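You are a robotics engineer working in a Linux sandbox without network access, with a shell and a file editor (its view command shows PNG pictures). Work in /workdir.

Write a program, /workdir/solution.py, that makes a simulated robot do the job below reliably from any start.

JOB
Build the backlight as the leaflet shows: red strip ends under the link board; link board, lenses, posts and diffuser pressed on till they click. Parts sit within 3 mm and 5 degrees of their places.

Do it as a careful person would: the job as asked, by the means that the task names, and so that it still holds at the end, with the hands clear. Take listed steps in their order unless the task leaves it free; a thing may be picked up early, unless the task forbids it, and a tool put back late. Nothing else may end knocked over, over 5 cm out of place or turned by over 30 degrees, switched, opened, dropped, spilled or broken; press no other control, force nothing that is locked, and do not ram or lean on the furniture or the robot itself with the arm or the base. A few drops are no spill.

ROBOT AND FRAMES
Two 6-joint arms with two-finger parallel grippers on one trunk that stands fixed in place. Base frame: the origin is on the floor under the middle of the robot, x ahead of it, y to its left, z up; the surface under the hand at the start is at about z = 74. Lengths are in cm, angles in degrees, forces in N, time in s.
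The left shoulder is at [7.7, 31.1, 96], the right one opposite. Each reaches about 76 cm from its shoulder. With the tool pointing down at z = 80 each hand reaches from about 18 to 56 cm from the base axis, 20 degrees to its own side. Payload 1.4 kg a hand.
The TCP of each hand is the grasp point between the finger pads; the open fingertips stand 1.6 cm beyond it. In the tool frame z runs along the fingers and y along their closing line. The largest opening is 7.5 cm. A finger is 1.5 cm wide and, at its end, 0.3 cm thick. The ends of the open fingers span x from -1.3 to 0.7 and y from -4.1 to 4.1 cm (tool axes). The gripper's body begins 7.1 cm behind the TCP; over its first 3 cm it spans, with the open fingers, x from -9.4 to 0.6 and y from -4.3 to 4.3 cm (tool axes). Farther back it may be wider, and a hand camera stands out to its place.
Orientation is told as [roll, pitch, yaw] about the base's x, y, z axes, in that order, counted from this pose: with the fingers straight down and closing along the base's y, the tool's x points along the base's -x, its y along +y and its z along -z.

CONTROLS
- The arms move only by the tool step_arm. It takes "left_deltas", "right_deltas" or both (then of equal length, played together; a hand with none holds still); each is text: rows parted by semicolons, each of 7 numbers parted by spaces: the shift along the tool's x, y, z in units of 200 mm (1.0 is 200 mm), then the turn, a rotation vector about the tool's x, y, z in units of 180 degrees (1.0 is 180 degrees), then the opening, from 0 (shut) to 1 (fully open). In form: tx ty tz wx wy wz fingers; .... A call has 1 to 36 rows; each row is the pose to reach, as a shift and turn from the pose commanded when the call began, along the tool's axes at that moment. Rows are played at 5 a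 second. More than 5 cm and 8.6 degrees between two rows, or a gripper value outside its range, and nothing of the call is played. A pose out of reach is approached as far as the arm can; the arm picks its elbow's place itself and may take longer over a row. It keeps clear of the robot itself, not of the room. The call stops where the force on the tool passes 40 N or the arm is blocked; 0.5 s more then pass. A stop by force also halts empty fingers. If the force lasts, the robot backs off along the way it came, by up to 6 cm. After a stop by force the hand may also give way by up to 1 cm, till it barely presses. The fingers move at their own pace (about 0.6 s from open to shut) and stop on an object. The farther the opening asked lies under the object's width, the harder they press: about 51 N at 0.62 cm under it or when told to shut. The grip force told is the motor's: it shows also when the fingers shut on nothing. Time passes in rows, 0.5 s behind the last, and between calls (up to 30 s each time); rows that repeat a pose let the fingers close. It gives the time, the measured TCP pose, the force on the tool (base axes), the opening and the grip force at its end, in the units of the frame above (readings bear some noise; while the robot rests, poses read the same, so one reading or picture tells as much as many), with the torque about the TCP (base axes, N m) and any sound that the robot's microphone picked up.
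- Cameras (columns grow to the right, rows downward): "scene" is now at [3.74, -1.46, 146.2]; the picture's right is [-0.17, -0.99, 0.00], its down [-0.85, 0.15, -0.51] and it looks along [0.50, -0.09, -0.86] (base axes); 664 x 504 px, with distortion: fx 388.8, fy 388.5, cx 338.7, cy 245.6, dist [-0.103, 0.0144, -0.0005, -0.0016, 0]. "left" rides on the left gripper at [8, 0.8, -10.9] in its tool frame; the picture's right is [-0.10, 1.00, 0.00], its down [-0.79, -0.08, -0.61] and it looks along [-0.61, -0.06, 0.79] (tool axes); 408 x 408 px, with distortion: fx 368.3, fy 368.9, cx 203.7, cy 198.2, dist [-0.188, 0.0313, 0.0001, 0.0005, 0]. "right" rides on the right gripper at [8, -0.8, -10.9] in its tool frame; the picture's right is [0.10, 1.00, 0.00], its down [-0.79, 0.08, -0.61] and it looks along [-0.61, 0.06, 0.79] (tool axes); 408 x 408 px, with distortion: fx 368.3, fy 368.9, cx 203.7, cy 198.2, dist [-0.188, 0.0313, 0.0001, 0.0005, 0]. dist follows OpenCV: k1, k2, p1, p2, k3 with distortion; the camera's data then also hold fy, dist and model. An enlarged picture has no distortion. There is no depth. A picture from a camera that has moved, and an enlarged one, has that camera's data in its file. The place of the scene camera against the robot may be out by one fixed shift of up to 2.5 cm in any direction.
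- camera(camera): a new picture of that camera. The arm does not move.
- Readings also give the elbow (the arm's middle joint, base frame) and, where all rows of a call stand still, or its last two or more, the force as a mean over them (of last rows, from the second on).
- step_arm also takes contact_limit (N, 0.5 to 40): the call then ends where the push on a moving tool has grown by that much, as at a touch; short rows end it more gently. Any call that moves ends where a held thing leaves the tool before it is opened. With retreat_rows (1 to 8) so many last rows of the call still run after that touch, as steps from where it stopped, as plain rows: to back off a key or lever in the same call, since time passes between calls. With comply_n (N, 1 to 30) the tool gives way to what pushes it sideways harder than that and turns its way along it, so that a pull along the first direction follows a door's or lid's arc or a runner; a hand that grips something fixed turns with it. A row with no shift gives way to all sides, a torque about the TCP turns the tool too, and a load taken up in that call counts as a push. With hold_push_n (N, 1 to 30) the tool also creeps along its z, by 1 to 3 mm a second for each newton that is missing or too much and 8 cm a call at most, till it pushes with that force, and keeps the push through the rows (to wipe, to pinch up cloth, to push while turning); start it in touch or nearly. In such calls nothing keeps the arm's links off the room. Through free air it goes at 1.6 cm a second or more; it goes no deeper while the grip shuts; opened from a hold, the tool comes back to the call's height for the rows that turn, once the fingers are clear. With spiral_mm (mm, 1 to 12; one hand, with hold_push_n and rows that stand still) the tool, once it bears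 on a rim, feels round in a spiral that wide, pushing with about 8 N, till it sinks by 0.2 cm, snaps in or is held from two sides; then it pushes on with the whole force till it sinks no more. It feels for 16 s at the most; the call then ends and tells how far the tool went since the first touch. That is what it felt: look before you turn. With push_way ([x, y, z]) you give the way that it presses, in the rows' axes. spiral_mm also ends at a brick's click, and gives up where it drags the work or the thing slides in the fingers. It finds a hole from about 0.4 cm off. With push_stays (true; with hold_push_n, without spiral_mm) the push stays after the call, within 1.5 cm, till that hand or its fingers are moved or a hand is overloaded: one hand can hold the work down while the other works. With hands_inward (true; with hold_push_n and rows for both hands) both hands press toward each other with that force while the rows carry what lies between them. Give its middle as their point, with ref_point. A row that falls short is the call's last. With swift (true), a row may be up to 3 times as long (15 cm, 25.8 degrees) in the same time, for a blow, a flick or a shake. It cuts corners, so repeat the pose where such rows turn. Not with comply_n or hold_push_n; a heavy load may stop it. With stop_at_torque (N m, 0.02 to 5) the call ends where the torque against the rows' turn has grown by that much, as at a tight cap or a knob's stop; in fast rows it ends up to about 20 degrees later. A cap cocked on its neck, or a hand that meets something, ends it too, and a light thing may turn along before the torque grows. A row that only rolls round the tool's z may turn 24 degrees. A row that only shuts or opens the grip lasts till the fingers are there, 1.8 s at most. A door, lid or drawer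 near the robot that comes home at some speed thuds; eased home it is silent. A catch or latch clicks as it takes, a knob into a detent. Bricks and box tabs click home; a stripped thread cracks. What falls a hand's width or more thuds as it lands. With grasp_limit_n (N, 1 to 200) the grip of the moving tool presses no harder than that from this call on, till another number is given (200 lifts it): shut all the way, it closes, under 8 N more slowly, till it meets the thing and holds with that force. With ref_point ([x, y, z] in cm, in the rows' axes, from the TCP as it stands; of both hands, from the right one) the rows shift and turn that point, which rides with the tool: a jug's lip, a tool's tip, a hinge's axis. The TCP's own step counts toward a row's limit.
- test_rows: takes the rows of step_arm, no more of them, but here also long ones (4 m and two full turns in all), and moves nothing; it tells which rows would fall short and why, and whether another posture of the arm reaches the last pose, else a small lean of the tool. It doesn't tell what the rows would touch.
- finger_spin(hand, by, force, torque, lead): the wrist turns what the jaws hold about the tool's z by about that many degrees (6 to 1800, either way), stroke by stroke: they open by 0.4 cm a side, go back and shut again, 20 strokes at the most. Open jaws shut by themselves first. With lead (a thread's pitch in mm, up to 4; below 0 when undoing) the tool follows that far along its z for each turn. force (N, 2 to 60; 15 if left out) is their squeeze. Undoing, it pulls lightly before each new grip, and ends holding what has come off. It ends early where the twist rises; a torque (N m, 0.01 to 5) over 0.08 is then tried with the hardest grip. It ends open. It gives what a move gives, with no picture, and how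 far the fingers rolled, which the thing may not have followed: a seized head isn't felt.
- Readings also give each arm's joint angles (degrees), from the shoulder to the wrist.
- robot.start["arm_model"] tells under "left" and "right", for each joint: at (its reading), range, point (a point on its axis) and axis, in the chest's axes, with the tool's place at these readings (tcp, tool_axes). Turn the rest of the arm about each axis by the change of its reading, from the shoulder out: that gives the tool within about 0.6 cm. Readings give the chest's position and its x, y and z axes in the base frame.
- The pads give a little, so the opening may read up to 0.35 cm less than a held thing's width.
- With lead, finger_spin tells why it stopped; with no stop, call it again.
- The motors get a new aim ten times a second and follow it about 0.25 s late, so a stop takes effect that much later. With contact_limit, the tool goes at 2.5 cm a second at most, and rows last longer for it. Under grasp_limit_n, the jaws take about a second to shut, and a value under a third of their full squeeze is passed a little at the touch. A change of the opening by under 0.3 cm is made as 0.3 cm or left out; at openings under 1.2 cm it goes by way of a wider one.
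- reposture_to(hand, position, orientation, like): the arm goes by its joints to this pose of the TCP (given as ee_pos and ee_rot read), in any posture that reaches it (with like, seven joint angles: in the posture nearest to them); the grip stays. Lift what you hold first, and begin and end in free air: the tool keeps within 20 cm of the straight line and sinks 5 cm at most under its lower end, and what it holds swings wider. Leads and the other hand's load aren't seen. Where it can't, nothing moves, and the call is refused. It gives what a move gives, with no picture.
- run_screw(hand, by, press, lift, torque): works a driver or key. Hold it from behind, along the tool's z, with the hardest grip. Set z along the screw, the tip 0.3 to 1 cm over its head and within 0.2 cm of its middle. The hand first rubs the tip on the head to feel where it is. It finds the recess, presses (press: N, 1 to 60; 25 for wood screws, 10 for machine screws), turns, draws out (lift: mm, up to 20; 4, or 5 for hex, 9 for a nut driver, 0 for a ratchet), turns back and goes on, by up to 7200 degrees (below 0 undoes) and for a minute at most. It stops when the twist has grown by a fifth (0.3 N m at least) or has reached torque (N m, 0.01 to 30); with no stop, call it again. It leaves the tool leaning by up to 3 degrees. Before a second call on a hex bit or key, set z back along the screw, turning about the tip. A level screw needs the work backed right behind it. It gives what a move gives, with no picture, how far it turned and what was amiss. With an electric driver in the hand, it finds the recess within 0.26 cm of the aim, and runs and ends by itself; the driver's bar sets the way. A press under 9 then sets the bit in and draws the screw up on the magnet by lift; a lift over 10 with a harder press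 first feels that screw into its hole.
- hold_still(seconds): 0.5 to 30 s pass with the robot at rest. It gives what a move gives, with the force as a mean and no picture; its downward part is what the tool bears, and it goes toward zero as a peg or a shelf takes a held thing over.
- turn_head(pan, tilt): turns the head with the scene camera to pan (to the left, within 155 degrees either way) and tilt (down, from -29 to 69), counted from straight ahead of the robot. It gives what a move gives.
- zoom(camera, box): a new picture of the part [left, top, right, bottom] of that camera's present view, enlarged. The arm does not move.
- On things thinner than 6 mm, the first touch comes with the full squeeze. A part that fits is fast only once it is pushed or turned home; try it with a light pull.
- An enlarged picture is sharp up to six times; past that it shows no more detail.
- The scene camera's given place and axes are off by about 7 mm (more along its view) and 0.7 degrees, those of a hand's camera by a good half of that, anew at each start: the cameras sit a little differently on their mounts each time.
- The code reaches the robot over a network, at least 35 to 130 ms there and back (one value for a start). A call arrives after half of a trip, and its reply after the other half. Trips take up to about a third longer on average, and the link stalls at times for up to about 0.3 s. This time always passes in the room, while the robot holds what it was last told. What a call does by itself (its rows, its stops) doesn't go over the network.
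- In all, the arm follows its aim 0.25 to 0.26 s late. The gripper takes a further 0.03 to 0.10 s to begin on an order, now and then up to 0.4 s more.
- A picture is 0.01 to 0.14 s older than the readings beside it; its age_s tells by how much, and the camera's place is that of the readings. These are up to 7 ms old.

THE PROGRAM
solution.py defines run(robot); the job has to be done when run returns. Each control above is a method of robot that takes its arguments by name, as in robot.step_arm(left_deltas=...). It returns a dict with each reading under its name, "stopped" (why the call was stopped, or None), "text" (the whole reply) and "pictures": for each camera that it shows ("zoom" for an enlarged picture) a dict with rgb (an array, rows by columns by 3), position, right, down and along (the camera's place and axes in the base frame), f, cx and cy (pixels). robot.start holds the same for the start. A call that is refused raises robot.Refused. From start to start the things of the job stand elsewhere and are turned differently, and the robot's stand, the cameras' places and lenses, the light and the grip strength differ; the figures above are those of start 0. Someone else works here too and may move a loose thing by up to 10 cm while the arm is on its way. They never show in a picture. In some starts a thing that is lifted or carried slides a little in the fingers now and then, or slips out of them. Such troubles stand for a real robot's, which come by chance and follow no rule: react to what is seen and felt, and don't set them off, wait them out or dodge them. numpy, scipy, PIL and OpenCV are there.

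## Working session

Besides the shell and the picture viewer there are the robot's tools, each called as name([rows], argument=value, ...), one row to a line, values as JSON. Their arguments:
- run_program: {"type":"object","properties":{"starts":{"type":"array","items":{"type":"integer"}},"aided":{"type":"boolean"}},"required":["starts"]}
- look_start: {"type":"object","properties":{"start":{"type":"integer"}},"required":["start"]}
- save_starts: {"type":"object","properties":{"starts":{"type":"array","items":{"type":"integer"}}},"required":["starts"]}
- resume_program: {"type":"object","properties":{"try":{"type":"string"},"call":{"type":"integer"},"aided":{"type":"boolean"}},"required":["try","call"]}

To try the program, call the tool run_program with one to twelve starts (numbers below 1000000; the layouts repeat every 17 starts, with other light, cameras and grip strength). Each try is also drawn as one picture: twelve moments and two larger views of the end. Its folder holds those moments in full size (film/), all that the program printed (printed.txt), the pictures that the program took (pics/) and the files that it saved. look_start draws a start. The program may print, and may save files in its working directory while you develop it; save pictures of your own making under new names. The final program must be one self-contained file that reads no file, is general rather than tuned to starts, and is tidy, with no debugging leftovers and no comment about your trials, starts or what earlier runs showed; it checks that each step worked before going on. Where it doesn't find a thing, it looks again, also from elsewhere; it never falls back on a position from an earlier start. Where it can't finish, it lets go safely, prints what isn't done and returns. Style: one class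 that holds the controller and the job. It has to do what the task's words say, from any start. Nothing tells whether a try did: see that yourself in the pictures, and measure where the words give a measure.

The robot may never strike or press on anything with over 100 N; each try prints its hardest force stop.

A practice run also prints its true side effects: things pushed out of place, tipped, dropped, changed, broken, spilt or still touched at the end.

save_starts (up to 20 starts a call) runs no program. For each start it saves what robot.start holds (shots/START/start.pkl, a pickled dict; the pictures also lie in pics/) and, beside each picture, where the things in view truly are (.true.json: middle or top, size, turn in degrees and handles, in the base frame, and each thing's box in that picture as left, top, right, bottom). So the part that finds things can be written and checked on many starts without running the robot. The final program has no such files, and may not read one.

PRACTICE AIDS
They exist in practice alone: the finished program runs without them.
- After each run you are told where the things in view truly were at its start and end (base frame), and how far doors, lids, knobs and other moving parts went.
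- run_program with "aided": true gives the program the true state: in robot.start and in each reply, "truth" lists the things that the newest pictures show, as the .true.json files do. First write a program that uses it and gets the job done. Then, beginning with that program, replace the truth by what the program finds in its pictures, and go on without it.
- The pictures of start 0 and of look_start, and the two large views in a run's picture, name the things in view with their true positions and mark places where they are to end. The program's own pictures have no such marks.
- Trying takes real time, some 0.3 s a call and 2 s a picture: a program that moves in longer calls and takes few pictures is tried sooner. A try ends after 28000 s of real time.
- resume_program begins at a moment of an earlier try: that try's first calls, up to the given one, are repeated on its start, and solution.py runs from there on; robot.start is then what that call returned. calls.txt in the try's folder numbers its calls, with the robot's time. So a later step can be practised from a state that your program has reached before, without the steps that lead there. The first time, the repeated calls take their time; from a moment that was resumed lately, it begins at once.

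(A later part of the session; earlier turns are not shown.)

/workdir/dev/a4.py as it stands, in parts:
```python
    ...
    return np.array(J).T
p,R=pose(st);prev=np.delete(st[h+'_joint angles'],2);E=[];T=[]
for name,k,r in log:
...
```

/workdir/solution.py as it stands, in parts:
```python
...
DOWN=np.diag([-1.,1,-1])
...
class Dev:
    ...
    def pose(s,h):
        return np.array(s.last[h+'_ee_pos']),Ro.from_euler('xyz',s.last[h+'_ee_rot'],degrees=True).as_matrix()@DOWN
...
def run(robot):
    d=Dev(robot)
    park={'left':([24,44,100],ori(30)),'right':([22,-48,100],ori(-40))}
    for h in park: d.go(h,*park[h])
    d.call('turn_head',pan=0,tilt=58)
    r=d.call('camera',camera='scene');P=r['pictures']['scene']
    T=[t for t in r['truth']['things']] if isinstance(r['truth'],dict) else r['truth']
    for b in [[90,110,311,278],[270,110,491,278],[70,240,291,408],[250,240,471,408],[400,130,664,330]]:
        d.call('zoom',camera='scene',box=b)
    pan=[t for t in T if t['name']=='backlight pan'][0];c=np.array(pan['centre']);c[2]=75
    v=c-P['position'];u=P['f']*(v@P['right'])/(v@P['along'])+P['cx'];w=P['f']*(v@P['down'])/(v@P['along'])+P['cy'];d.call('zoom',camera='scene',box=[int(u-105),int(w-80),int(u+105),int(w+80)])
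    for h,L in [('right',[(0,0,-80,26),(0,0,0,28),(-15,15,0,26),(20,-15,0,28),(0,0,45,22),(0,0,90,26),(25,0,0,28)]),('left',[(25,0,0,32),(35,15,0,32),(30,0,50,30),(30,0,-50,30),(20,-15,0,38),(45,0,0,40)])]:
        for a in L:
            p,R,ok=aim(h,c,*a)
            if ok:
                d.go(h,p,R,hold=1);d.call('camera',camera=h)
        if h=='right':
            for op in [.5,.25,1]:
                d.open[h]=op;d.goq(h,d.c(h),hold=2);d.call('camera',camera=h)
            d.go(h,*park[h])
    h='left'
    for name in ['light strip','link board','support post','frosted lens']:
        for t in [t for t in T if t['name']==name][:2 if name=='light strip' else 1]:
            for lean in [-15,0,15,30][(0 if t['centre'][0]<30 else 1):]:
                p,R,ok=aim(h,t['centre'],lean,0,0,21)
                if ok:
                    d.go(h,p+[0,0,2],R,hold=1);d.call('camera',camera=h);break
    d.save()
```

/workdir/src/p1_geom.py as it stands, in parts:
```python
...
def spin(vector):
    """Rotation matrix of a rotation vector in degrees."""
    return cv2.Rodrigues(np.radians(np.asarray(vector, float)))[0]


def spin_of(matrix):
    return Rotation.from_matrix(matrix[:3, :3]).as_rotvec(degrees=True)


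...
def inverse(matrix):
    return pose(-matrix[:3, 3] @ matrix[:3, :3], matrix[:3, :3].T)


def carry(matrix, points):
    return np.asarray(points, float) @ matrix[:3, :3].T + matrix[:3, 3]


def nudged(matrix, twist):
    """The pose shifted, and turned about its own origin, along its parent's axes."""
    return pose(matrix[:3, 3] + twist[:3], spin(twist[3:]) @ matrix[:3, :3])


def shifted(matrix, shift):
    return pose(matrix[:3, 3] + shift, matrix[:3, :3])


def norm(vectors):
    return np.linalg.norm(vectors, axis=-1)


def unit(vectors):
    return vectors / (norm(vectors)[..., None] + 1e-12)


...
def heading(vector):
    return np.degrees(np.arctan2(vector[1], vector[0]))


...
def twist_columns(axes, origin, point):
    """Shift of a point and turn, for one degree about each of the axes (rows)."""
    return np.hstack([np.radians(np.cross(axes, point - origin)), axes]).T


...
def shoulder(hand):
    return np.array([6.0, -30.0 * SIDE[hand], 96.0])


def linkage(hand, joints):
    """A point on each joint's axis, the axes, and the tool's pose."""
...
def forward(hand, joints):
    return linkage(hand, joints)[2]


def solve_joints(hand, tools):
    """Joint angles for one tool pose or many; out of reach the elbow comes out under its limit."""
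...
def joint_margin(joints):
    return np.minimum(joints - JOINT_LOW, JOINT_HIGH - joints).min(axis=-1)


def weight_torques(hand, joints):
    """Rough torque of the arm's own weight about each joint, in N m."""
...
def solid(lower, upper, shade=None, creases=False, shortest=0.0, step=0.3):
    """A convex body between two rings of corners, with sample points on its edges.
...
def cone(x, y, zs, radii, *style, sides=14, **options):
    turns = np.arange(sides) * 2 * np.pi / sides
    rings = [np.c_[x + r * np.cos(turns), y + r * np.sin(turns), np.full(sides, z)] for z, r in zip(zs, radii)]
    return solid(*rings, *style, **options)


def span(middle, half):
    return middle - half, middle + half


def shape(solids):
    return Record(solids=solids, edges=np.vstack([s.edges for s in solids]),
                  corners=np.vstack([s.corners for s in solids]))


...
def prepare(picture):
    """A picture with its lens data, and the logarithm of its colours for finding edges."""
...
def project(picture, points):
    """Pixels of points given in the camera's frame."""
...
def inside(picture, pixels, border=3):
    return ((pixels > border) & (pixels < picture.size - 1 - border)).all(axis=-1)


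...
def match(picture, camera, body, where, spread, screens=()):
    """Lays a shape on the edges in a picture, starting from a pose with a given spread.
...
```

```bash
cd /workdir/src; cat > p2_models.py <<'E'


# ---------------------------------------------------------------- the parts
# Every part has its origin under its middle. The pan's socket is at its -x
# end and its label on its -y side; a strip's red end is at its -x end.

TABLE = 74.0
PAN_FLOOR, PAN_TOP, RIB_TOP, SOCKET_TOP = 0.42, 3.2, 1.1, 1.8
RIB_Y, RIB_PINS, SOCKET_X, SOCKET_Y = 4.21, (-8.52, 7.04), -10.83, 1.7
POST_PINS = (-5.0, 1.82, 8.64)
STRIP_HOLES, STRIP_LEDS, STRIP_TOP = (-8.09, 7.49), (-5.58, -0.34, 4.88, 10.08), 0.2
FINGER_TIP = 1.6
PAD = np.array([(0.66, FINGER_TIP), (-0.5, FINGER_TIP), (-2.43, -0.8), (0.68, -0.8)])


def frame_sides(length, width, thickness):
    for side in (1, -1):
        yield span(0, length / 2), (side * (width / 2 - thickness), side * width / 2)
        yield (side * (length / 2 - thickness), side * length / 2), span(0, width / 2)


def hole(x, y, z, radius):
    return cone(x, y, span(z, 0.001), (radius, radius), DARK, shortest=0.05)


def pan_shape():
    solids = [box(span(SOCKET_X, 0.74), span(0, 2.44), (PAN_FLOOR, SOCKET_TOP), DARK)]
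    for xs, ys in frame_sides(27, 17, 0.24):
        wall = box(xs, ys, (PAN_FLOOR, PAN_TOP - 0.01), DARK, shortest=5, step=0.7)
        wall.edges = wall.edges[(abs(wall.edges[:, :3]) < (13.49, 8.49, 1)).all(axis=1)]
        solids += [wall, box(xs, ys, (PAN_TOP - 0.01, PAN_TOP), LIGHT, shortest=5, step=0.7)]
    for side in (1, -1):
        solids.append(box((-11.6, 11.2), span(side * RIB_Y, 0.55), (PAN_FLOOR, RIB_TOP)))
        solids.append(cone(SOCKET_X, side * SOCKET_Y, (SOCKET_TOP, SOCKET_TOP + 0.4), (0.22, 0.21), YELLOW))
        solids += [cone(x, side * RIB_Y, (RIB_TOP, RIB_TOP + 0.4), (0.17, 0.16), YELLOW) for x in RIB_PINS]
    return shape(solids + [cone(x, 0, (PAN_FLOOR, PAN_FLOOR + 0.4), (0.23, 0.23), DARK) for x in POST_PINS])


def strip_shape():
    return shape([box(span(0, 11.5), span(0, 0.9), (0, STRIP_TOP), LIGHT, shortest=1, step=0.45),
                  box((-11.46, -9.96), span(0, 0.82), (STRIP_TOP, 0.7), RED)]
                 + [hole(x, 0, STRIP_TOP, 0.27) for x in STRIP_HOLES]
                 + [cone(x, 0, (STRIP_TOP, STRIP_TOP + 0.15), (0.28, 0.27), YELLOW) for x in STRIP_LEDS])


def board_shape():
    return shape([box(span(0, 0.8), span(0, 5.1), (0, 0.3), GREEN, shortest=1)]
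                 + [box(span(0, 0.75), span(y, 0.86), (0.3, 1.1), LIGHT, creases=True) for y in (-4.18, 0, 4.18)]
                 + [hole(0, y, 0.3, 0.29) for y in (-SOCKET_Y, SOCKET_Y)])


def lens_shape():
    return shape([cone(0, 0, (0, 0.82), (0.9, 0.9), ANY, creases=True, sides=32),
                  cone(0, 0, (0.82, 1.05), (0.87, 0.5), sides=12)])


def post_shape():
    return shape([cone(0, 0, (0, 1.22), (0.65, 0.65), LIGHT, sides=24, step=0.15),
                  cone(0, 0, (1.22, 2.7), (0.45, 0.16), LIGHT, step=0.15)])


def diffuser_shape():
    return shape([box(span(0, 12.74), span(0, 7.74), (1.09, 1.1), LIGHT, step=0.7)]
                 + [box(xs, ys, (0, 2), DARK, shortest=5, step=0.7) for xs, ys in frame_sides(27.8, 17.8, 1.16)])


def finger_shape(side):
    """One finger, with the origin on the tool's z axis when it is shut."""
    def ring(z, back, thickness, front=0.67):
        return [(front, 0, z), (front, side * thickness, z), (back, side * 0.6 * thickness, z), (back, 0, z)]
    end = solid(ring(-0.8, -2.43, 0.68), ring(FINGER_TIP, -0.5, 0.27), DARK, step=0.12)
    end.edges = end.edges[end.edges[:, 2] > -0.7]
    return shape([end, solid(ring(-7.5, -8, 3.7, 0.75), ring(-0.7, -2.5, 0.75, 0.75))])


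SHAPES = {"pan": pan_shape(), "strip": strip_shape(), "board": board_shape(), "lens": lens_shape(),
          "post": post_shape(), "diffuser": diffuser_shape()}
FINGERS = {side: finger_shape(side) for side in (1, -1)}
PALM = shape([box((-9.4, 1.2), span(0, 12), (-10, -6.3))])
E
cat > p3_base.py <<'E'


# ---------------------------------------------------------------- the robot

FULL_OPENING = 7.5
STIFFNESS = np.array([1.3, 1.25, 1.5, 0.2, 0.2, 0.2])      # N m per degree
STICTION = np.array([0.18, 0.7, 0.55, 0.33, 0.28, 0.4])    # degrees that a joint trails its aim
# A joint truly stands off its reading by an offset, by flex under weight, by backlash, and by a drifting rest.
JOINT_ERROR_MEAN = np.array([[0] * 6, [0, 0.03, 0.1, 0.4, 0.6, 0.1], [0.15] * 6, [0] * 6], float)
JOINT_ERROR_SPREAD = np.array([[1.3] * 6, [0.01, 0.05, 0.1, 0.4, 0.5, 0.3], [0.12] * 6, [0.08, 0.05, 0.05, 0.12, 0.12, 0.15]])
PARKED = {"left": pose((24, 44, 100), spin(30 * Z) @ DOWN), "right": pose((22, -48, 100), spin(-40 * Z) @ DOWN)}
SIGHT = np.array([-0.45, 0.0, 0.89])    # tool axes: where a hand camera sees well, just ahead of the fingers


class Backlight:
    """Controller and job. One Kalman filter holds the errors of arms and cameras and the poses of all parts."""

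    def __init__(self, robot):
        self.robot = robot
        self.reply = robot.start
        self.covariance = np.zeros((0, 0))
        self.nodes = []
        self.head = None
        self.arms = {hand: self.new_arm(hand) for hand in SIDE}

    def note(self, text):
        print(f"{self.reply['time_s']:6.0f} s  {text}")

    # ------------------------------------------------------------ what is known

    def new_node(self, kind, covariance, **fields):
        old, size = len(self.covariance), len(covariance)
        self.covariance = np.pad(self.covariance, (0, size))
        self.covariance[old:, old:] = covariance
        node = Record(kind=kind, slots=np.arange(old, old + size), **fields)
        self.nodes.append(node)
        return node

    def new_thing(self, kind, local, spread, parent=None):
        return self.new_node(kind, np.diag(np.square(spread)), local=local, parent=parent)

    def new_arm(self, hand):
        tool = self.read_tool(hand)
        joints = solve_joints(hand, tool)
        arm = self.new_node("arm", np.diag(JOINT_ERROR_SPREAD.ravel() ** 2), hand=hand, parent=None, joints=joints,
                            aim=joints, aim_known=True, errors=JOINT_ERROR_MEAN.copy(), slack=np.zeros(6),
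                            trail=np.array([STICTION, STICTION]), opening=FULL_OPENING, held=None)
        arm.mount = inverse(tool) @ prepare(self.reply["pictures"][hand]).told
        arm.camera = self.new_thing("camera", arm.mount, [0.3] * 3 + [0.35] * 3, arm)
        return arm

    def forget(self, node):
        keep = np.setdiff1d(np.arange(len(self.covariance)), node.slots)
        self.covariance = self.covariance[np.ix_(keep, keep)]
        self.nodes = [other for other in self.nodes if other is not node]
        for other in self.nodes:
            other.slots = np.searchsorted(keep, other.slots)

    def loosen(self, node, spread):
        self.covariance[node.slots, node.slots] += np.square(spread)

    def reattach(self, thing, parent, where, spread):
        """Gives a thing a new parent and a pose (in the base frame) that owes nothing to earlier pictures."""
        thing.parent, thing.local = parent, inverse(self.where(parent)) @ where
        self.covariance[thing.slots, :] = self.covariance[:, thing.slots] = 0
        self.loosen(thing, spread)

    def error_terms(self, arm, joints):
        torques = weight_torques(arm.hand, joints)
        loaded = np.tanh(torques / 0.05)
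        return np.array([np.ones(6), torques, loaded + (1 - abs(loaded)) * arm.slack, np.ones(6)])

    def joint_errors(self, arm, joints):
        return (arm.errors * self.error_terms(arm, joints)).sum(axis=0)

    def motor_joints(self, arm, tool):
        """The joint readings at which the tool truly has this pose."""
        joints = solve_joints(arm.hand, tool)
        return joints - self.joint_errors(arm, joints)

    def where(self, node):
        if node is None:
            return np.eye(4)
        if node.kind == "arm":
            return forward(node.hand, node.joints + self.joint_errors(node, node.joints))
        return self.where(node.parent) @ node.local

    def sensitivity(self, node, point):
        """How a node moves, as a twist about a point, with each unknown of the filter."""
        rows = np.zeros((6, len(self.covariance)))
        while node is not None:
            if node.kind == "arm":
                points, axes, _ = linkage(node.hand, node.joints + self.joint_errors(node, node.joints))
                columns = twist_columns(axes, points, point)
                rows[:, node.slots] = np.hstack([columns * term for term in self.error_terms(node, node.joints)])
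            else:
                axes = self.where(node.parent)[:3, :3]
                rows[:3, node.slots[:3]] = axes
                rows[:, node.slots[3:]] = twist_columns(axes.T, self.where(node)[:3, 3], point)
            node = node.parent
        return rows

    def absorb(self, rows, spread, twist, information):
        gain = self.covariance @ rows.T
        change = gain @ np.linalg.solve(spread, twist)
        self.covariance -= gain @ np.linalg.solve(np.eye(len(twist)) + information @ spread, information) @ gain.T
        self.covariance = (self.covariance + self.covariance.T) / 2
        for node in self.nodes:
            if node.kind == "arm":
                node.errors += change[node.slots].reshape(4, 6)
            else:
                node.local = nudged(node.local, change[node.slots])

    # ------------------------------------------------------------ looking

    def things(self, *kinds):
        return [node for node in self.nodes if node.kind in (kinds or SHAPES)]

    def fingers(self, arm):
        half = self.reply[arm.hand + "_width"] / 2
        return [(FINGERS[side], self.where(arm) @ pose(side * half * Y)) for side in (1, -1)]

    def screens(self, picture, where, reach, but):
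        """The shapes that may stand between the camera and a thing."""
        eye = self.where(picture.camera)[:3, 3]
        arm = picture.camera.parent
        found = self.fingers(arm) + [(PALM, self.where(arm))] if arm else []
        for thing in self.things():
            place = self.where(thing)
            apart = norm(np.cross(place[:3, 3] - eye, unit(where[:3, 3] - eye)))
            if thing is not but and apart < reach + norm(SHAPES[thing.kind].corners).max():
                found.append((SHAPES[thing.kind], place))
        return found

    def compare(self, picture, node, doubt=0, body=None, where=None):
        """Matches a node with a picture; doubt is a spread added to its own for this search."""
        finger = body is not None
        body, where = (body, where) if finger else (SHAPES[node.kind], self.where(node))
        camera = self.where(picture.camera) @ picture.turned
        if not inside(picture, project(picture, carry(inverse(camera) @ where, body.edges[::5, :3]))).any():
            return None
        rows = self.sensitivity(node, where[:3, 3]) - self.sensitivity(picture.camera, where[:3, 3])
        doubt = np.zeros(len(node.slots)) + doubt
        own = rows[:, node.slots] * doubt
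        spread = rows @ self.covariance @ rows.T + own @ own.T + np.diag([0.015] * 3 + [0.06] * 3) ** 2
        screens = [] if finger else self.screens(picture, where, norm(body.corners).max(), node)
        fit = match(picture, camera, body, where, spread, screens)
        if fit:
            fit.node, fit.doubt, fit.sensitivity, fit.spread = node, doubt, rows, spread
        return fit

    def observe(self, picture, node, doubt=0, least=0.62, **finger):
        """Takes in what a picture shows of a node. Tells whether it is there, or None where it is out of sight."""
        fit = self.compare(picture, node, doubt, **finger)
        if not fit or fit.count < 24:
            return None
        if fit.share < least or fit.surprise > 30:
            return False
        self.loosen(node, fit.doubt)
        self.absorb(fit.sensitivity, fit.spread, fit.twist, fit.information)
        return True

    def snap(self, arm):
        picture = prepare(self.robot.camera(camera=arm.hand)["pictures"][arm.hand])
        picture.camera, picture.turned = arm.camera, np.eye(4)
        self.track(arm, solve_joints(arm.hand, picture.told @ inverse(arm.mount)))
        return picture

    # ------------------------------------------------------------ moving

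    def read_tool(self, hand):
        turn = Rotation.from_euler("xyz", self.reply[hand + "_ee_rot"], degrees=True).as_matrix()
        return pose(self.reply[hand + "_ee_pos"], turn @ DOWN)

    def track(self, arm, joints):
        """Takes new joint readings: backlash is taken up, and the drifting errors lose their memory."""
        change = joints - arm.joints
        arm.joints, arm.slack = joints, np.clip(arm.slack - change / 0.2, -1, 1)
        kept = np.exp(-np.minimum(abs(change), 0.5) / 3 - norm(change) / 40)
        slots = arm.slots[-6:]
        arm.errors[-1] *= kept
        self.covariance[slots, :] *= kept[:, None]
        self.covariance[:, slots] *= kept
        self.covariance[slots, slots] += (1 - kept ** 2) * JOINT_ERROR_SPREAD[-1] ** 2

    def play(self, arm, path, **options):
        """Plays joint aims, one to a row. Tells whether all were played."""
        for first in range(0, len(path), 36):
            rows, back = path[first:first + 36], inverse(forward(arm.hand, arm.aim))
            steps = [back @ forward(arm.hand, joints) for joints in rows]
            text = ";".join(" ".join(f"{number:.6f}" for number in
                                     (*step[:3, 3] / 20, *spin_of(step) / 180, arm.opening / FULL_OPENING))
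                            for step in steps)
            self.reply = self.robot.step_arm(**{arm.hand + "_deltas": text}, **options)
            joints = solve_joints(arm.hand, self.read_tool(arm.hand))
            if len(rows) > 1:
                self.track(arm, joints - rows[-1] + rows[-2])
            self.track(arm, joints)
            arm.aim = rows[-1]
            if self.reply["stopped"]:
                self.note(f"{arm.hand} arm stopped: {self.reply['stopped']}")
                arm.aim, arm.aim_known = joints, False
                return False
        return True

    def rows_along(self, arm, corners, pace=1.0):
        """Rows along a line of joint aims, easing in and out."""
        corners = np.array([arm.aim, *corners])
        tools = [forward(arm.hand, joints) for joints in corners]
        lengths = [max(norm(b[:3, 3] - a[:3, 3]) / 4.2, norm(spin_of(inverse(a) @ b)) / 7.4, abs(step).max() / 9, 1e-6)
                   for a, b, step in zip(tools, tools[1:], np.diff(corners, axis=0))]
        along = np.r_[0, np.cumsum(lengths)] / pace
        count = int(np.ceil(along[-1] + min(2, 3 * along[-1])))
        speeds = np.minimum(1, 0.35 * np.minimum(np.arange(count) + 1, count - np.arange(count)))
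        while speeds.sum() < along[-1] and count > 1:
            speeds = np.insert(speeds, len(speeds) // 2, 1)
        marks = np.cumsum(speeds) / speeds.sum() * along[-1]
        return list(np.array([np.interp(marks, along, column) for column in corners.T]).T)

    def reach(self, arm, goal, via=(), pace=1.0, free=True):
        """Brings the joint readings to a goal, aiming past it by what each joint trails."""
        before, last_leg = arm.joints, goal - (via[-1] if len(via) else arm.joints)
        way = (last_leg > 0).astype(int)
        ahead = np.sign(last_leg) * arm.trail[way, range(6)]
        aim = np.where(abs(last_leg) > 0.04, goal + ahead, goal if len(via) else arm.aim)
        rows = self.rows_along(arm, [*via, aim], pace)
        played = self.play(arm, rows + rows[-1:])
        if played and free and not len(via):
            slid = np.flatnonzero((arm.joints - before) * np.sign(last_leg) > 0.08)
            trailed = np.clip((arm.aim - arm.joints) * np.sign(last_leg), -0.5, 2.5 * STICTION)
            arm.trail[way[slid], slid] += 0.6 * (trailed[slid] - arm.trail[way[slid], slid])
        return played

    def glide(self, arm, tool, pace=0.6, free=True):
        """A straight move of the tool to a true pose."""
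        start = self.where(arm)
        count = int(norm(tool[:3, 3] - start[:3, 3]) / 3)
        twist = np.r_[tool[:3, 3] - start[:3, 3], spin_of(tool @ inverse(start))]
        via = [self.motor_joints(arm, nudged(start, twist * k / (count + 1))) for k in range(1, count + 1)]
        return self.reach(arm, self.motor_joints(arm, tool), via, pace, free)

    def travel(self, arm, tool, lowest):
        """Up, across and down to a true pose, with the TCP no lower than given on the way across."""
        start, goal = arm.joints + self.joint_errors(arm, arm.joints), solve_joints(arm.hand, tool)
        count = int(abs(goal - start).max() / 6) + 1
        tools = np.array([forward(arm.hand, joints) for joints in np.linspace(start, goal, count + 1)])
        tools[:, 2, 3] = np.maximum(np.linspace(tools[0, 2, 3], tools[-1, 2, 3], count + 1), lowest)
        via = [self.motor_joints(arm, step) for step in tools]
        via = via[int(tools[0, 2, 3] > lowest + 1e-3):len(via) - int(tool[2, 3] > lowest - 0.3)]
        return self.reach(arm, self.motor_joints(arm, tool), via)

    def regain_aim(self, arm):
        """After a stop the robot's own aim is unknown; a move by joints, in free air, sets it anew."""
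        if not arm.aim_known:
            tool = shifted(forward(arm.hand, arm.joints), 0.5 * Z)
            turn = Rotation.from_matrix(tool[:3, :3] @ DOWN).as_euler("xyz", degrees=True)
            self.reply = self.robot.reposture_to(hand=arm.hand, position=tool[:3, 3].tolist(), orientation=turn.tolist(),
                                                 like=list(self.reply[arm.hand + "_joint angles"]))
            arm.aim, arm.aim_known = solve_joints(arm.hand, tool), True
            self.track(arm, solve_joints(arm.hand, self.read_tool(arm.hand)))

    def grip(self, arm, opening, rows=3):
        arm.opening = float(np.clip(opening, 0, FULL_OPENING))
        self.play(arm, [arm.aim] * rows)
        return self.reply[arm.hand + "_width"]
E
cd ../dev; cat > devhead.py <<'E'
import os
os.environ.setdefault('OPENBLAS_NUM_THREADS','1')
E
cat > devlib.py <<'E'

import pickle,time,traceback,zlib
np.set_printoptions(precision=2,suppress=True,linewidth=200)
NAMES={'backlight pan':'pan','light strip':'strip','frosted lens':'lens','support post':'post','link board':'board','framed diffuser':'diffuser'}
class Tap:
    def __init__(s,robot):
        s._r=robot;s.start=robot.start;s.Refused=robot.Refused;s.n=0;s.f=open('log.pk','wb');s.truth=[];s.dump(('start',{},robot.start))
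    def dump(s,e):
        name,k,r=e;r=dict(r);r['pictures']={c:{**p,'rgb':cv2.imencode('.png',np.ascontiguousarray(p['rgb']))[1]} for c,p in r.get('pictures',{}).items()}
        pickle.dump((name,k,r),s.f);s.f.flush()
    def __getattr__(s,name):
        def call(**k):
            r=getattr(s._r,name)(**k);s.n+=1;s.dump((name,k,r))
            if r.get('pictures'):
                T=r.get('truth',[]);s.truth=T['things'] if isinstance(T,dict) else T
            return r
        return call
LOG=open('dev.txt','w',buffering=1) if not os.environ.get('OFFLINE') else None
def say(*a): print(*a,file=LOG)
def true_pose(t):
    k=NAMES[t['name']];return pose(t['centre'],spin((t['yaw']+(180 if k=='post' and t['tilt']>45 else 0))*Z)@spin((90 if t['tilt']>60 else 0)*Y))@pose((0,0,-t['size'][2]/2))
def zoom_at(d,arm,point,half):
    pic=d.snap(arm);u=project(pic,carry(inverse(d.where(arm.camera)),point));u=np.clip(u,half,407-half)
    d.robot.zoom(camera=arm.hand,box=[int(u[0]-half),int(u[1]-half),int(u[0]+half),int(u[1]+half)])
E
cat > e5.py <<'E'
def view_pose(d,arm,T,lean,side,turn,dist):
    R=spin(heading(T-shoulder(arm.hand))*Z)@spin(-lean*Y)@spin(side*X)@spin(turn*Z)@DOWN
    return pose(T-dist*R@SIGHT-R@arm.mount[:3,3],R)
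def run(robot):
    r=Tap(robot);d=Backlight(r)
    try:
        for h,a in d.arms.items(): d.travel(a,PARKED[h],95)
        r.turn_head(pan=0,tilt=58);r.camera(camera='scene');T=[t for t in r.truth if t['name'] in NAMES]
        for v in (100,250):
            for u in (30,235,440): r.zoom(camera='scene',box=[u,v,u+224,v+170])
        for t in T:
            if t['tilt'] in(0,90): d.new_thing(NAMES[t['name']],true_pose(t),[.04,.04,.03,.1,.1,.3])
        pan=d.things('pan')[0]
        for h in ('right','left'):
            a=d.arms[h];c=d.where(pan)[:3,3]
            loose=sorted(d.things('lens','post','board','strip') if h=='left' else d.things('diffuser'),key=lambda n:norm(d.where(n)[:2,3]-shoulder(h)[:2]))
            L=[(c,0,0,26),(c,0,-60,24),(c,10,60,26),(c,-12,0,22)]+[(d.where(n)[:3,3],0,t,21) for n,t in zip(loose[::2],[0,50,-50,90,0,-90,0])]
            for i,(P,side,turn,dist) in enumerate(L):
                for lean in (0,10,20,30,40):
                    W=view_pose(d,a,P,lean,side,turn,dist+max(0,lean-10)*.4)
                    if joint_margin(solve_joints(h,W))>6 and W[0,3]>27 and W[2,3]>81: break
                else: continue
                a.opening=[7.5,3,5,2][i%4];d.travel(a,W,84);pic=d.snap(a)
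                if i<4: say('fingers',[d.observe(pic,a,body=b,where=d.fingers(a)[j][1]) for j,b in enumerate(FINGERS.values())])
                o=[]
                for n in sorted(d.things(),key=lambda n:-norm(SHAPES[n.kind].corners).max()):
                    f=d.compare(pic,n)
                    if f and f.count>24: ok=d.observe(pic,n);o.append('%s %.2f/%d s%.0f %s %s'%(n.kind,f.share,f.count,f.surprise,f.twist[:3],'' if ok else 'NO'))
                say(r.n,h,lean,a.joints,'miss',a.joints-d.motor_joints(a,W),'\n    '+'; '.join(o))
                if i in(1,2,4,5) and P[0]<60: zoom_at(d,a,P+([0,0,0] if i>3 else d.where(pan)[:3,:3]@[(-8,7)[i-1],0,1]),80)
            say(h,a.errors,a.camera.local[:3,3]-a.mount[:3,3])
            if h=='right':
                a.aim_known=False;d.regain_aim(a);say('regain',a.aim-a.joints,d.reply['text'][:200]);a.opening=7.5;d.travel(a,PARKED[h],88);say('parked',a.aim-a.joints)
    except Exception: say(traceback.format_exc());print('EXC')
E
cat > mk.sh <<'E'
#!/bin/bash
cd /workdir; cat dev/devhead.py src/p[0-9]*.py dev/devlib.py "${@/#/dev/}" > solution.py; python3 -m py_compile solution.py
E
chmod +x mk.sh; ./mk.sh e5.py
```

```text
(no output)
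```

run_program(starts=[0,3,5,9,10,13,15], aided=true)

```text
start 0: the program ran to its end; ended at 72 s after 58 calls; force stops 0; side effects: none; picture: runs/009_start0/film.png
truly, at the start (base frame, cm): backlight pan middle [42.7, -17.6, 75.6], turned -15.0 degrees; light strip middle [32.3, 11.0, 75.6], turned -90.0 degrees; light strip middle [37.7, 11.0, 75.6], turned -90.0 degrees; link board middle [70.8, 15.1, 74.5], turned 36.0 degrees; frosted lens middle [57.1, 23.9, 75.0], turned 65.0 degrees; frosted lens middle [37.7, 31.3, 74.5], turned -84.0 degrees; frosted lens middle [44.7, 30.5, 74.5], turned -111.0 degrees; frosted lens middle [33.2, -3.1, 74.5], turned 101.0 degrees; frosted lens middle [50.4, 14.7, 75.1], turned -47.0 degrees; frosted lens middle [65.1, 3.8, 74.5], turned -104.0 degrees; frosted lens middle [43.8, 14.0, 74.5], turned 173.0 degrees; frosted lens middle [61.7, -8.0, 74.5], turned 40.0 degrees; support post middle [36.4, 27.5, 74.6], turned -21.0 degrees; support post middle [50.2, 27.4, 74.6], turned -57.0 degrees; support post middle [43.4, 8.8, 74.6], turned 104.0 degrees; framed diffuser middle [43.4, -49.9, 75.0], turned -121.0 degrees
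truly, at the end (base frame, cm): backlight pan middle [42.7, -17.6, 75.6], turned -15.0 degrees; light strip middle [32.3, 11.0, 75.6], turned -90.0 degrees; light strip middle [37.7, 11.0, 75.6], turned -90.0 degrees; frosted lens middle [57.1, 23.9, 75.0], turned 65.0 degrees; frosted lens middle [37.7, 31.3, 74.5], turned -84.0 degrees; frosted lens middle [33.2, -3.1, 74.5], turned 101.0 degrees; frosted lens middle [50.4, 14.7, 75.1], turned -47.0 degrees; frosted lens middle [65.1, 3.8, 74.5], turned -104.0 degrees; frosted lens middle [43.8, 14.0, 74.5], turned 173.0 degrees; frosted lens middle [61.7, -8.0, 74.5], turned 40.0 degrees; support post middle [36.4, 27.5, 74.6], turned -21.0 degrees; support post middle [50.2, 27.4, 74.6], turned -57.0 degrees; support post middle [43.4, 8.8, 74.6], turned 104.0 degrees; framed diffuser middle [43.4, -49.9, 75.0], turned -121.0 degrees; parts board middle [52.5, 11.0, 74.3], turned -90.0 degrees; strip rest middle [35.0, 11.0, 74.6], turned -90.0 degrees

start 3: the program ran to its end; ended at 76 s after 54 calls; force stops 0; side effects: none; picture: runs/009_start3/film.png
truly, at the start (base frame, cm): backlight pan middle [41.6, -15.7, 75.6], turned -122.0 degrees; light strip middle [20.8, 13.4, 75.1], turned 87.0 degrees; light strip middle [27.7, 16.0, 75.6], turned -90.0 degrees; link board middle [21.3, -13.4, 74.5], turned -23.0 degrees; frosted lens middle [49.6, 5.9, 75.1], turned -19.0 degrees; frosted lens middle [41.3, 33.8, 74.5], turned -28.0 degrees; frosted lens middle [45.3, 12.1, 75.1], turned 62.0 degrees; frosted lens middle [61.1, 15.6, 74.5], turned 55.0 degrees; frosted lens middle [43.8, 19.0, 75.1], turned -133.0 degrees; frosted lens middle [33.6, 32.4, 74.5], turned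 12.0 degrees; frosted lens middle [54.6, 18.9, 74.5], turned 58.0 degrees; frosted lens middle [58.2, 28.7, 74.5], turned -80.0 degrees; support post middle [41.5, 11.4, 75.2], turned 162.0 degrees; support post middle [51.7, 31.2, 74.6], turned 175.0 degrees; support post middle [60.3, 23.4, 74.6], turned 170.0 degrees; framed diffuser middle [39.7, -54.3, 75.0], turned 102.0 degrees
truly, at the end (base frame, cm): backlight pan middle [41.6, -15.7, 75.6], turned -122.0 degrees; light strip middle [20.8, 13.4, 75.1], turned 87.0 degrees; light strip middle [27.7, 16.0, 75.6], turned -90.0 degrees; link board middle [21.3, -13.4, 74.5], turned -23.0 degrees; frosted lens middle [49.6, 5.9, 75.1], turned -19.0 degrees; frosted lens middle [41.3, 33.8, 74.5], turned -28.0 degrees; frosted lens middle [45.3, 12.1, 75.1], turned 62.0 degrees; frosted lens middle [61.1, 15.6, 74.5], turned 55.0 degrees; frosted lens middle [43.8, 19.0, 75.1], turned -133.0 degrees; frosted lens middle [33.6, 32.4, 74.5], turned 12.0 degrees; frosted lens middle [54.6, 18.9, 74.5], turned 58.0 degrees; frosted lens middle [58.2, 28.7, 74.5], turned -80.0 degrees; support post middle [41.5, 11.4, 75.2], turned 162.0 degrees; support post middle [51.7, 31.2, 74.6], turned 175.0 degrees; support post middle [60.3, 23.4, 74.6], turned 170.0 degrees; framed diffuser middle [39.7, -54.3, 75.0], turned 102.0 degrees

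start 5: the program ran to its end; ended at 75 s after 52 calls; force stops 0; side effects: none; picture: runs/009_start5/film.png
truly, at the start (base frame, cm): backlight pan middle [38.2, -7.8, 75.6], turned -91.0 degrees; light strip middle [19.6, 19.0, 75.6], turned -89.0 degrees; light strip middle [25.0, 19.1, 75.6], turned -89.0 degrees; link board middle [51.0, 17.7, 75.0], turned 80.0 degrees; frosted lens middle [53.0, 23.6, 74.5], turned -76.0 degrees; frosted lens middle [25.5, 1.6, 74.5], turned -151.0 degrees; frosted lens middle [54.7, -5.1, 74.5], turned -29.0 degrees; frosted lens middle [24.3, -9.3, 74.5], turned 10.0 degrees; frosted lens middle [49.8, 1.3, 74.5], turned 169.0 degrees; frosted lens middle [32.0, 25.7, 74.5], turned -161.0 degrees; frosted lens middle [32.0, 12.8, 74.5], turned 8.0 degrees; support post middle [30.0, 34.8, 74.6], turned 22.0 degrees; support post middle [36.1, 6.5, 74.6], turned -88.0 degrees; support post middle [46.3, 39.3, 74.6], turned 77.0 degrees; framed diffuser middle [37.6, -40.7, 75.0], turned -177.0 degrees; strip rest middle [22.3, 19.1, 74.6], turned -89.0 degrees
truly, at the end (base frame, cm): backlight pan middle [38.2, -7.8, 75.6], turned -91.0 degrees; light strip middle [19.6, 19.0, 75.6], turned -89.0 degrees; light strip middle [25.0, 19.1, 75.6], turned -89.0 degrees; link board middle [51.0, 17.7, 75.0], turned 80.0 degrees; frosted lens middle [25.5, 1.6, 74.5], turned -151.0 degrees; frosted lens middle [54.7, -5.1, 74.5], turned -29.0 degrees; frosted lens middle [24.3, -9.3, 74.5], turned 10.0 degrees; frosted lens middle [49.8, 1.3, 74.5], turned 169.0 degrees; frosted lens middle [32.0, 25.7, 74.5], turned -161.0 degrees; frosted lens middle [32.0, 12.8, 74.5], turned 8.0 degrees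; support post middle [30.0, 34.8, 74.6], turned 22.0 degrees; support post middle [36.1, 6.5, 74.6], turned -88.0 degrees; framed diffuser middle [37.6, -40.7, 75.0], turned -177.0 degrees; leaflet middle [71.2, -6.5, 87.3], turned -98.0 degrees; parts board middle [42.5, 21.0, 74.3], turned -90.0 degrees; strip rest middle [22.3, 19.1, 74.6], turned -89.0 degrees

start 9: the program ran to its end; ended at 69 s after 52 calls; force stops 0; side effects: none; picture: runs/009_start9/film.png
truly, at the start (base frame, cm): backlight pan middle [44.7, -23.7, 75.6], turned -91.0 degrees; light strip middle [37.1, 6.6, 75.3], turned 96.0 degrees; light strip middle [46.1, 29.8, 74.4], turned 175.0 degrees; link board middle [29.4, -19.7, 74.5], turned -11.0 degrees; frosted lens middle [48.1, 0.6, 75.1], turned 178.0 degrees; frosted lens middle [32.3, -9.8, 74.5], turned -53.0 degrees; frosted lens middle [44.4, 20.4, 75.1], turned -79.0 degrees; frosted lens middle [54.1, -7.2, 74.5], turned -29.0 degrees; frosted lens middle [53.7, 23.6, 74.9], turned -74.0 degrees; frosted lens middle [65.2, 7.2, 74.5], turned -83.0 degrees; frosted lens middle [64.6, -13.5, 74.5], turned 158.0 degrees; frosted lens middle [27.0, 13.6, 74.5], turned 16.0 degrees; support post middle [72.5, 17.2, 74.6], turned 39.0 degrees; support post middle [44.4, -2.2, 74.8], turned -105.0 degrees; support post middle [59.3, -16.2, 74.6], turned 152.0 degrees; framed diffuser middle [53.1, -54.0, 75.0], turned -86.0 degrees
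truly, at the end (base frame, cm): backlight pan middle [44.7, -23.7, 75.6], turned -91.0 degrees; light strip middle [37.1, 6.6, 75.3], turned 96.0 degrees; light strip middle [46.1, 29.8, 74.4], turned 175.0 degrees; link board middle [29.4, -19.7, 74.5], turned -11.0 degrees; frosted lens middle [48.1, 0.6, 75.1], turned 178.0 degrees; frosted lens middle [32.3, -9.8, 74.5], turned -53.0 degrees; frosted lens middle [44.4, 20.4, 75.1], turned -79.0 degrees; frosted lens middle [54.1, -7.2, 74.5], turned -29.0 degrees; frosted lens middle [53.7, 23.6, 74.9], turned -74.0 degrees; frosted lens middle [65.2, 7.2, 74.5], turned -83.0 degrees; frosted lens middle [64.6, -13.5, 74.5], turned 158.0 degrees; frosted lens middle [27.0, 13.6, 74.5], turned 16.0 degrees; support post middle [44.4, -2.2, 74.8], turned -105.0 degrees; support post middle [59.3, -16.2, 74.6], turned 152.0 degrees; framed diffuser middle [53.1, -54.0, 75.0], turned -86.0 degrees; parts board middle [50.4, 10.6, 74.3], turned -94.0 degrees

start 10: the program ran to its end; ended at 79 s after 58 calls; force stops 0; side effects: none; picture: runs/009_start10/film.png
truly, at the start (base frame, cm): backlight pan middle [41.2, -19.4, 75.6], turned 1.0 degrees; light strip middle [35.0, 21.3, 75.6], turned -88.0 degrees; light strip middle [40.6, 21.4, 75.6], turned -81.0 degrees; link board middle [61.2, 14.3, 75.0], turned -118.0 degrees; frosted lens middle [46.1, 23.9, 75.1], turned 12.0 degrees; frosted lens middle [63.0, 0.6, 74.5], turned 4.0 degrees; frosted lens middle [58.2, 32.5, 75.1], turned 161.0 degrees; frosted lens middle [76.3, 15.0, 74.5], turned -72.0 degrees; frosted lens middle [48.1, 9.2, 75.1], turned 64.0 degrees; frosted lens middle [41.7, 3.0, 74.5], turned 165.0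 degrees; frosted lens middle [47.3, 39.8, 74.5], turned -1.0 degrees; frosted lens middle [29.4, 36.8, 74.5], turned 44.0 degrees; support post middle [28.3, 18.9, 74.6], turned -70.0 degrees; support post middle [48.4, -4.8, 74.6], turned -1.0 degrees; support post middle [72.6, 27.0, 74.6], turned -130.0 degrees; framed diffuser middle [50.5, -52.9, 75.0], turned -22.0 degrees
truly, at the end (base frame, cm): backlight pan middle [41.2, -19.4, 75.6], turned 1.0 degrees; light strip middle [35.0, 21.3, 75.6], turned -88.0 degrees; light strip middle [40.6, 21.4, 75.6], turned -81.0 degrees; link board middle [61.2, 14.3, 75.0], turned -118.0 degrees; frosted lens middle [46.1, 23.9, 75.1], turned 12.0 degrees; frosted lens middle [63.0, 0.6, 74.5], turned 4.0 degrees; frosted lens middle [58.2, 32.5, 75.1], turned 161.0 degrees; frosted lens middle [76.3, 15.0, 74.5], turned -72.0 degrees; frosted lens middle [48.1, 9.2, 75.1], turned 64.0 degrees; frosted lens middle [41.7, 3.0, 74.5], turned 165.0 degrees; support post middle [28.3, 18.9, 74.6], turned -70.0 degrees; support post middle [48.4, -4.8, 74.6], turned -1.0 degrees; support post middle [72.6, 27.0, 74.6], turned -130.0 degrees; framed diffuser middle [50.5, -52.9, 75.0], turned -22.0 degrees; parts board middle [52.5, 21.0, 74.3], turned -90.0 degrees; strip rest middle [37.7, 21.4, 74.6], turned -88.0 degrees

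start 13: the program ran to its end; ended at 75 s after 58 calls; force stops 0; side effects: none; picture: runs/009_start13/film.png
truly, at the start (base frame, cm): backlight pan middle [44.7, -22.2, 75.6], turned 94.0 degrees; light strip middle [31.2, 4.9, 75.6], turned -89.0 degrees; light strip middle [36.6, 5.0, 75.6], turned -89.0 degrees; link board middle [46.3, 5.2, 75.1], turned -25.0 degrees; frosted lens middle [52.0, 9.1, 75.1], turned 66.0 degrees; frosted lens middle [62.5, 19.1, 74.5], turned -171.0 degrees; frosted lens middle [53.1, -4.9, 74.5], turned -93.0 degrees; frosted lens middle [31.1, -12.3, 74.5], turned -144.0 degrees; frosted lens middle [67.6, 20.7, 74.5], turned 26.0 degrees; frosted lens middle [42.2, 16.7, 74.5], turned 60.0 degrees; frosted lens middle [56.8, 22.3, 75.1], turned 49.0 degrees; frosted lens middle [61.0, -12.4, 74.5], turned 179.0 degrees; support post middle [64.6, -6.2, 74.6], turned 160.0 degrees; support post middle [67.9, 0.5, 74.6], turned -89.0 degrees; support post middle [41.7, 23.5, 74.6], turned -23.0 degrees; framed diffuser middle [48.8, -57.2, 75.0], turned 1.0 degrees
truly, at the end (base frame, cm): backlight pan middle [44.7, -22.2, 75.6], turned 94.0 degrees; light strip middle [31.2, 4.9, 75.6], turned -89.0 degrees; light strip middle [36.6, 5.0, 75.6], turned -89.0 degrees; link board middle [46.3, 5.2, 75.1], turned -25.0 degrees; frosted lens middle [52.0, 9.1, 75.1], turned 66.0 degrees; frosted lens middle [62.5, 19.1, 74.5], turned -171.0 degrees; frosted lens middle [53.1, -4.9, 74.5], turned -93.0 degrees; frosted lens middle [31.1, -12.3, 74.5], turned -144.0 degrees; frosted lens middle [67.6, 20.7, 74.5], turned 26.0 degrees; frosted lens middle [42.2, 16.7, 74.5], turned 60.0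 degrees; frosted lens middle [56.8, 22.3, 75.1], turned 49.0 degrees; frosted lens middle [61.0, -12.4, 74.5], turned 179.0 degrees; support post middle [64.6, -6.2, 74.6], turned 160.0 degrees; support post middle [67.9, 0.5, 74.6], turned -89.0 degrees; support post middle [41.7, 23.5, 74.6], turned -23.0 degrees; framed diffuser middle [48.8, -57.2, 75.0], turned 1.0 degrees

start 15: the program ran to its end; ended at 78 s after 56 calls; force stops 0; side effects: none; picture: runs/009_start15/film.png
truly, at the start (base frame, cm): backlight pan middle [42.4, -26.4, 75.6], turned -159.0 degrees; light strip middle [30.7, 12.0, 75.6], turned -84.0 degrees; light strip middle [36.0, 12.6, 75.6], turned -84.0 degrees; link board middle [60.7, 26.1, 74.9], turned 167.0 degrees; frosted lens middle [42.2, 17.5, 74.5], turned 80.0 degrees; frosted lens middle [51.6, -5.8, 74.5], turned -83.0 degrees; frosted lens middle [60.5, -16.4, 74.5], turned 86.0 degrees; frosted lens middle [46.0, -8.2, 74.5], turned 116.0 degrees; frosted lens middle [55.8, 23.2, 75.1], turned -170.0 degrees; frosted lens middle [54.2, 6.3, 75.1], turned -66.0 degrees; frosted lens middle [56.1, -5.3, 74.5], turned 27.0 degrees; frosted lens middle [31.7, -6.7, 74.5], turned -66.0 degrees; support post middle [44.6, 30.0, 74.6], turned 155.0 degrees; support post middle [65.1, 11.0, 74.6], turned -52.0 degrees; support post middle [36.4, -9.1, 74.6], turned -67.0 degrees; framed diffuser middle [64.7, -57.6, 75.0], turned -47.0 degrees
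truly, at the end (base frame, cm): backlight pan middle [42.4, -26.4, 75.6], turned -159.0 degrees; light strip middle [30.7, 12.0, 75.6], turned -84.0 degrees; light strip middle [36.0, 12.6, 75.6], turned -84.0 degrees; frosted lens middle [51.6, -5.8, 74.5], turned -83.0 degrees; frosted lens middle [60.5, -16.4, 74.5], turned 86.0 degrees; frosted lens middle [46.0, -8.2, 74.5], turned 116.0 degrees; frosted lens middle [54.2, 6.3, 75.1], turned -66.0 degrees; frosted lens middle [56.1, -5.3, 74.5], turned 27.0 degrees; frosted lens middle [31.7, -6.7, 74.5], turned -66.0 degrees; support post middle [44.6, 30.0, 74.6], turned 155.0 degrees; support post middle [36.4, -9.1, 74.6], turned -67.0 degrees; framed diffuser middle [64.7, -57.6, 75.0], turned -47.0 degrees; parts board middle [52.5, 11.0, 74.3], turned -90.0 degrees; leaflet middle [78.3, -15.0, 87.3], turned -87.0 degrees; strip rest middle [33.3, 12.3, 74.6], turned -84.0 degrees
```

```bash
cd /workdir; cut -c1-330 runs/009_start10/dev.txt
```

```text
fingers [True, True]
12 right 0 [17.6  26.92 97.85 54.91 89.76  1.11] miss [-0.4  -1.27  0.43 -0.42 -0.04  0.97] 
    pan 0.98/318 s2 [-0.54 -0.14 -0.74] 
fingers [True, True]
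14 right 0 [15.58 31.12 97.39 52.57 89.74 57.42] miss [ 0.56 -0.26  0.45 -0.26  0.29  0.22] 
    pan 0.93/307 s1 [-0.07 -0.05  0.02] 
fingers [True, True]
18 right 0 [ 10.4   27.5   99.44  55.41  80.29 -67.53] miss [ 0.11  0.13  0.13 -0.12  0.73  0.1 ] 
    pan 0.98/402 s4 [-0.06  0.29  0.04] ; post 0.73/79 s2 [0.06 0.02 0.08] ; lens 0.96/51 s0 [-0.02 -0.   -0.  ] 
fingers [True, True]
22 right 0 [ 24.87  37.14  93.97  52.04 100.9    6.9 ] miss [-0.54  0.05  0.36 -0.19 -0.58 -0.54] 
    pan 0.97/227 s6 [ 0.07 -0.02  0.12] 
24 right 10 [-26.3   53.38  64.21  53.1   90.06  -0.28] miss [ 0.32 -0.27  0.11  0.01  0.22  0.25] 
    diffuser 0.69/151 s6 [-0.09 -0.13  0.15] 
right [[ 0.08 -1.99  0.69 -0.82  0.43  1.3 ]
 [ 0.    0.09  0.08  0.32  0.29  0.11]
 [ 0.14  0.13  0.16  0.16 -0.    0.1 ]
 [ 0.04  0.03  0.01 -0.07 -0.12 -0.02]] [-0.1   0.33  0.  ]
regain [-0.05 -0.36 -0.45  0.3  -0.1  -0.03] time_s: 28.0
left_ee_pos: [24.09, 44.09, 100.48]
left_ee_rot: [0.2, -0.8, 30.1]
left_ft_force: [-0.2, -0.2, -0.3]
left_moment: [-0.02, -0.01, 0.01]
left_width: 7.5
left_gripper_force: 0.1
left_joint a
parked [-0.27 -0.66  0.62  0.3  -0.38 -0.43]
fingers [True, True]
30 left 20 [55.36 45.49 64.76 48.73 90.12  1.51] miss [-0.5   0.09 -1.07  1.22  0.58 -0.08] 
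    diffuser 0.72/194 s1 [-0.31 -0.63 -0.06] ; pan 0.92/508 s5 [-0.34  0.31  0.11] 
fingers [True, True]
32 left 20 [ 55.2   47.84  64.8   45.91  89.82 -59.5 ] miss [ 0.17 -0.57  0.59 -0.23  0.44 -0.22] 
    diffuser 0.81/62 s0 [-0.02 -0.02  0.04] ; pan 0.92/366 s3 [-0.11 -0.   -0.06] 
fingers [True, True]
36 left 20 [ 62.51  51.44  55.42  53.11 101.39  68.02] miss [-0.31 -0.21  0.48 -0.36 -0.32 -0.12] 
    diffuser 0.90/49 s2 [-0.13 -0.2   0.21] ; pan 0.95/409 s5 [0.11 0.1  0.06] ; post 0.86/102 s1 [-0.01  0.04  0.02] 
fingers [True, True]
40 left 20 [49.35 56.55 52.3  50.81 75.7  -5.06] miss [ 0.4  -0.64  0.78 -0.6   0.48  0.06] 
    diffuser 0.79/133 s2 [-0.19 -0.01 -0.15] ; pan 0.92/425 s3 [-0.01  0.03 -0.04] 
42 left 0 [-14.09  12.14 131.48  36.37  88.95   1.88] miss [ 0.53 -0.1   0.21  0.33 -0.75 -0.76] 
    strip 0.41/63 s1 [-0.17 -0.09 -0.04] NO; strip 0.39/34 s2 [-0.14  0.03 -0.13] NO; lens 0.91/34 s23 [-0.11  0.57  0.01] ; lens 0.83/49 s36 [0.08 0.41 0.04] NO
46 left 0 [ 13.22  20.84 116.    42.73  89.21  47.37] miss [-0.71  0.17  0.19 -0.22 -0.42 -0.14] 
    strip 0.55/221 s11 [0.04 0.28 0.11] NO; strip 0.77/142 s37 [-0.05  0.61 -0.02] NO; post 1.00/43 s12 [ 0.07  0.32 -0.01] 
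50 left 0 [ 12.76  38.46  89.01  51.78  89.4  -45.51] miss [ 0.4  -0.33  0.23 -0.2  -0.71  0.4 ] 
    strip 0.47/125 s5 [ 0.14 -0.19  0.  ] NO; strip 0.58/96 s1 [ 0.07  0.01 -0.01] NO; lens 0.96/48 s10 [-0.05  0.34 -0.03] ; lens 0.88/47 s8 [-0.12  0.06 -0.14] 
52 left 0 [32.85 47.5  74.45 57.29 89.29 85.8 ] miss [-0.92 -0.08  0.13  0.    0.26 -0.66] 
    strip 0.86/29 s2 [0.13 0.06 0.01] ; strip 0.93/110 s11 [-0.17  0.01 -0.14] ; post 0.95/100 s25 [-0.25 -0.34  0.09] ; lens 1.00/51 s14 [ 0.04 -0.16 -0.07] ; lens 0.80/48 s3 [ 0.03 -0.07 -0.  ] 
54 left 10 [-1.3  58.18 52.58 58.61 89.61  1.28] miss [ 0.7  -0.23 -0.24  0.15 -0.43  0.32] 
    post 0.89/92 s10 [-0.22  0.24 -0.26] ; lens 0.96/50 s5 [-0.05  0.14  0.01] 
56 left 20 [ 28.08  64.59  39.11  54.55  90.06 -88.88] miss [-0.73 -0.44  0.23 -0.75 -0.38 -0.15] 
    pan 0.79/26 s10 [-0.3   0.24 -0.19] ; lens 0.94/50 s3 [-0.12  0.04 -0.05] 
58 left 30 [13.29 68.7  30.26 50.05 90.06  0.61] miss [ 0.53 -0.31  0.1  -0.01 -0.12 -0.57] 
    post 0.85/53 s5 [-0.18  0.1  -0.17] ; lens 0.94/51 s2 [-0.03  0.05 -0.07] 
left [[-0.15  0.47 -1.26  0.87  0.43 -0.31]
 [ 0.   -0.    0.1   0.18  0.3  -0.01]
 [ 0.26  0.15  0.14  0.2   0.28  0.16]
 [ 0.04 -0.07 -0.05 -0.17 -0.03  0.  ]] [ 0.15 -0.24  0.19]
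```

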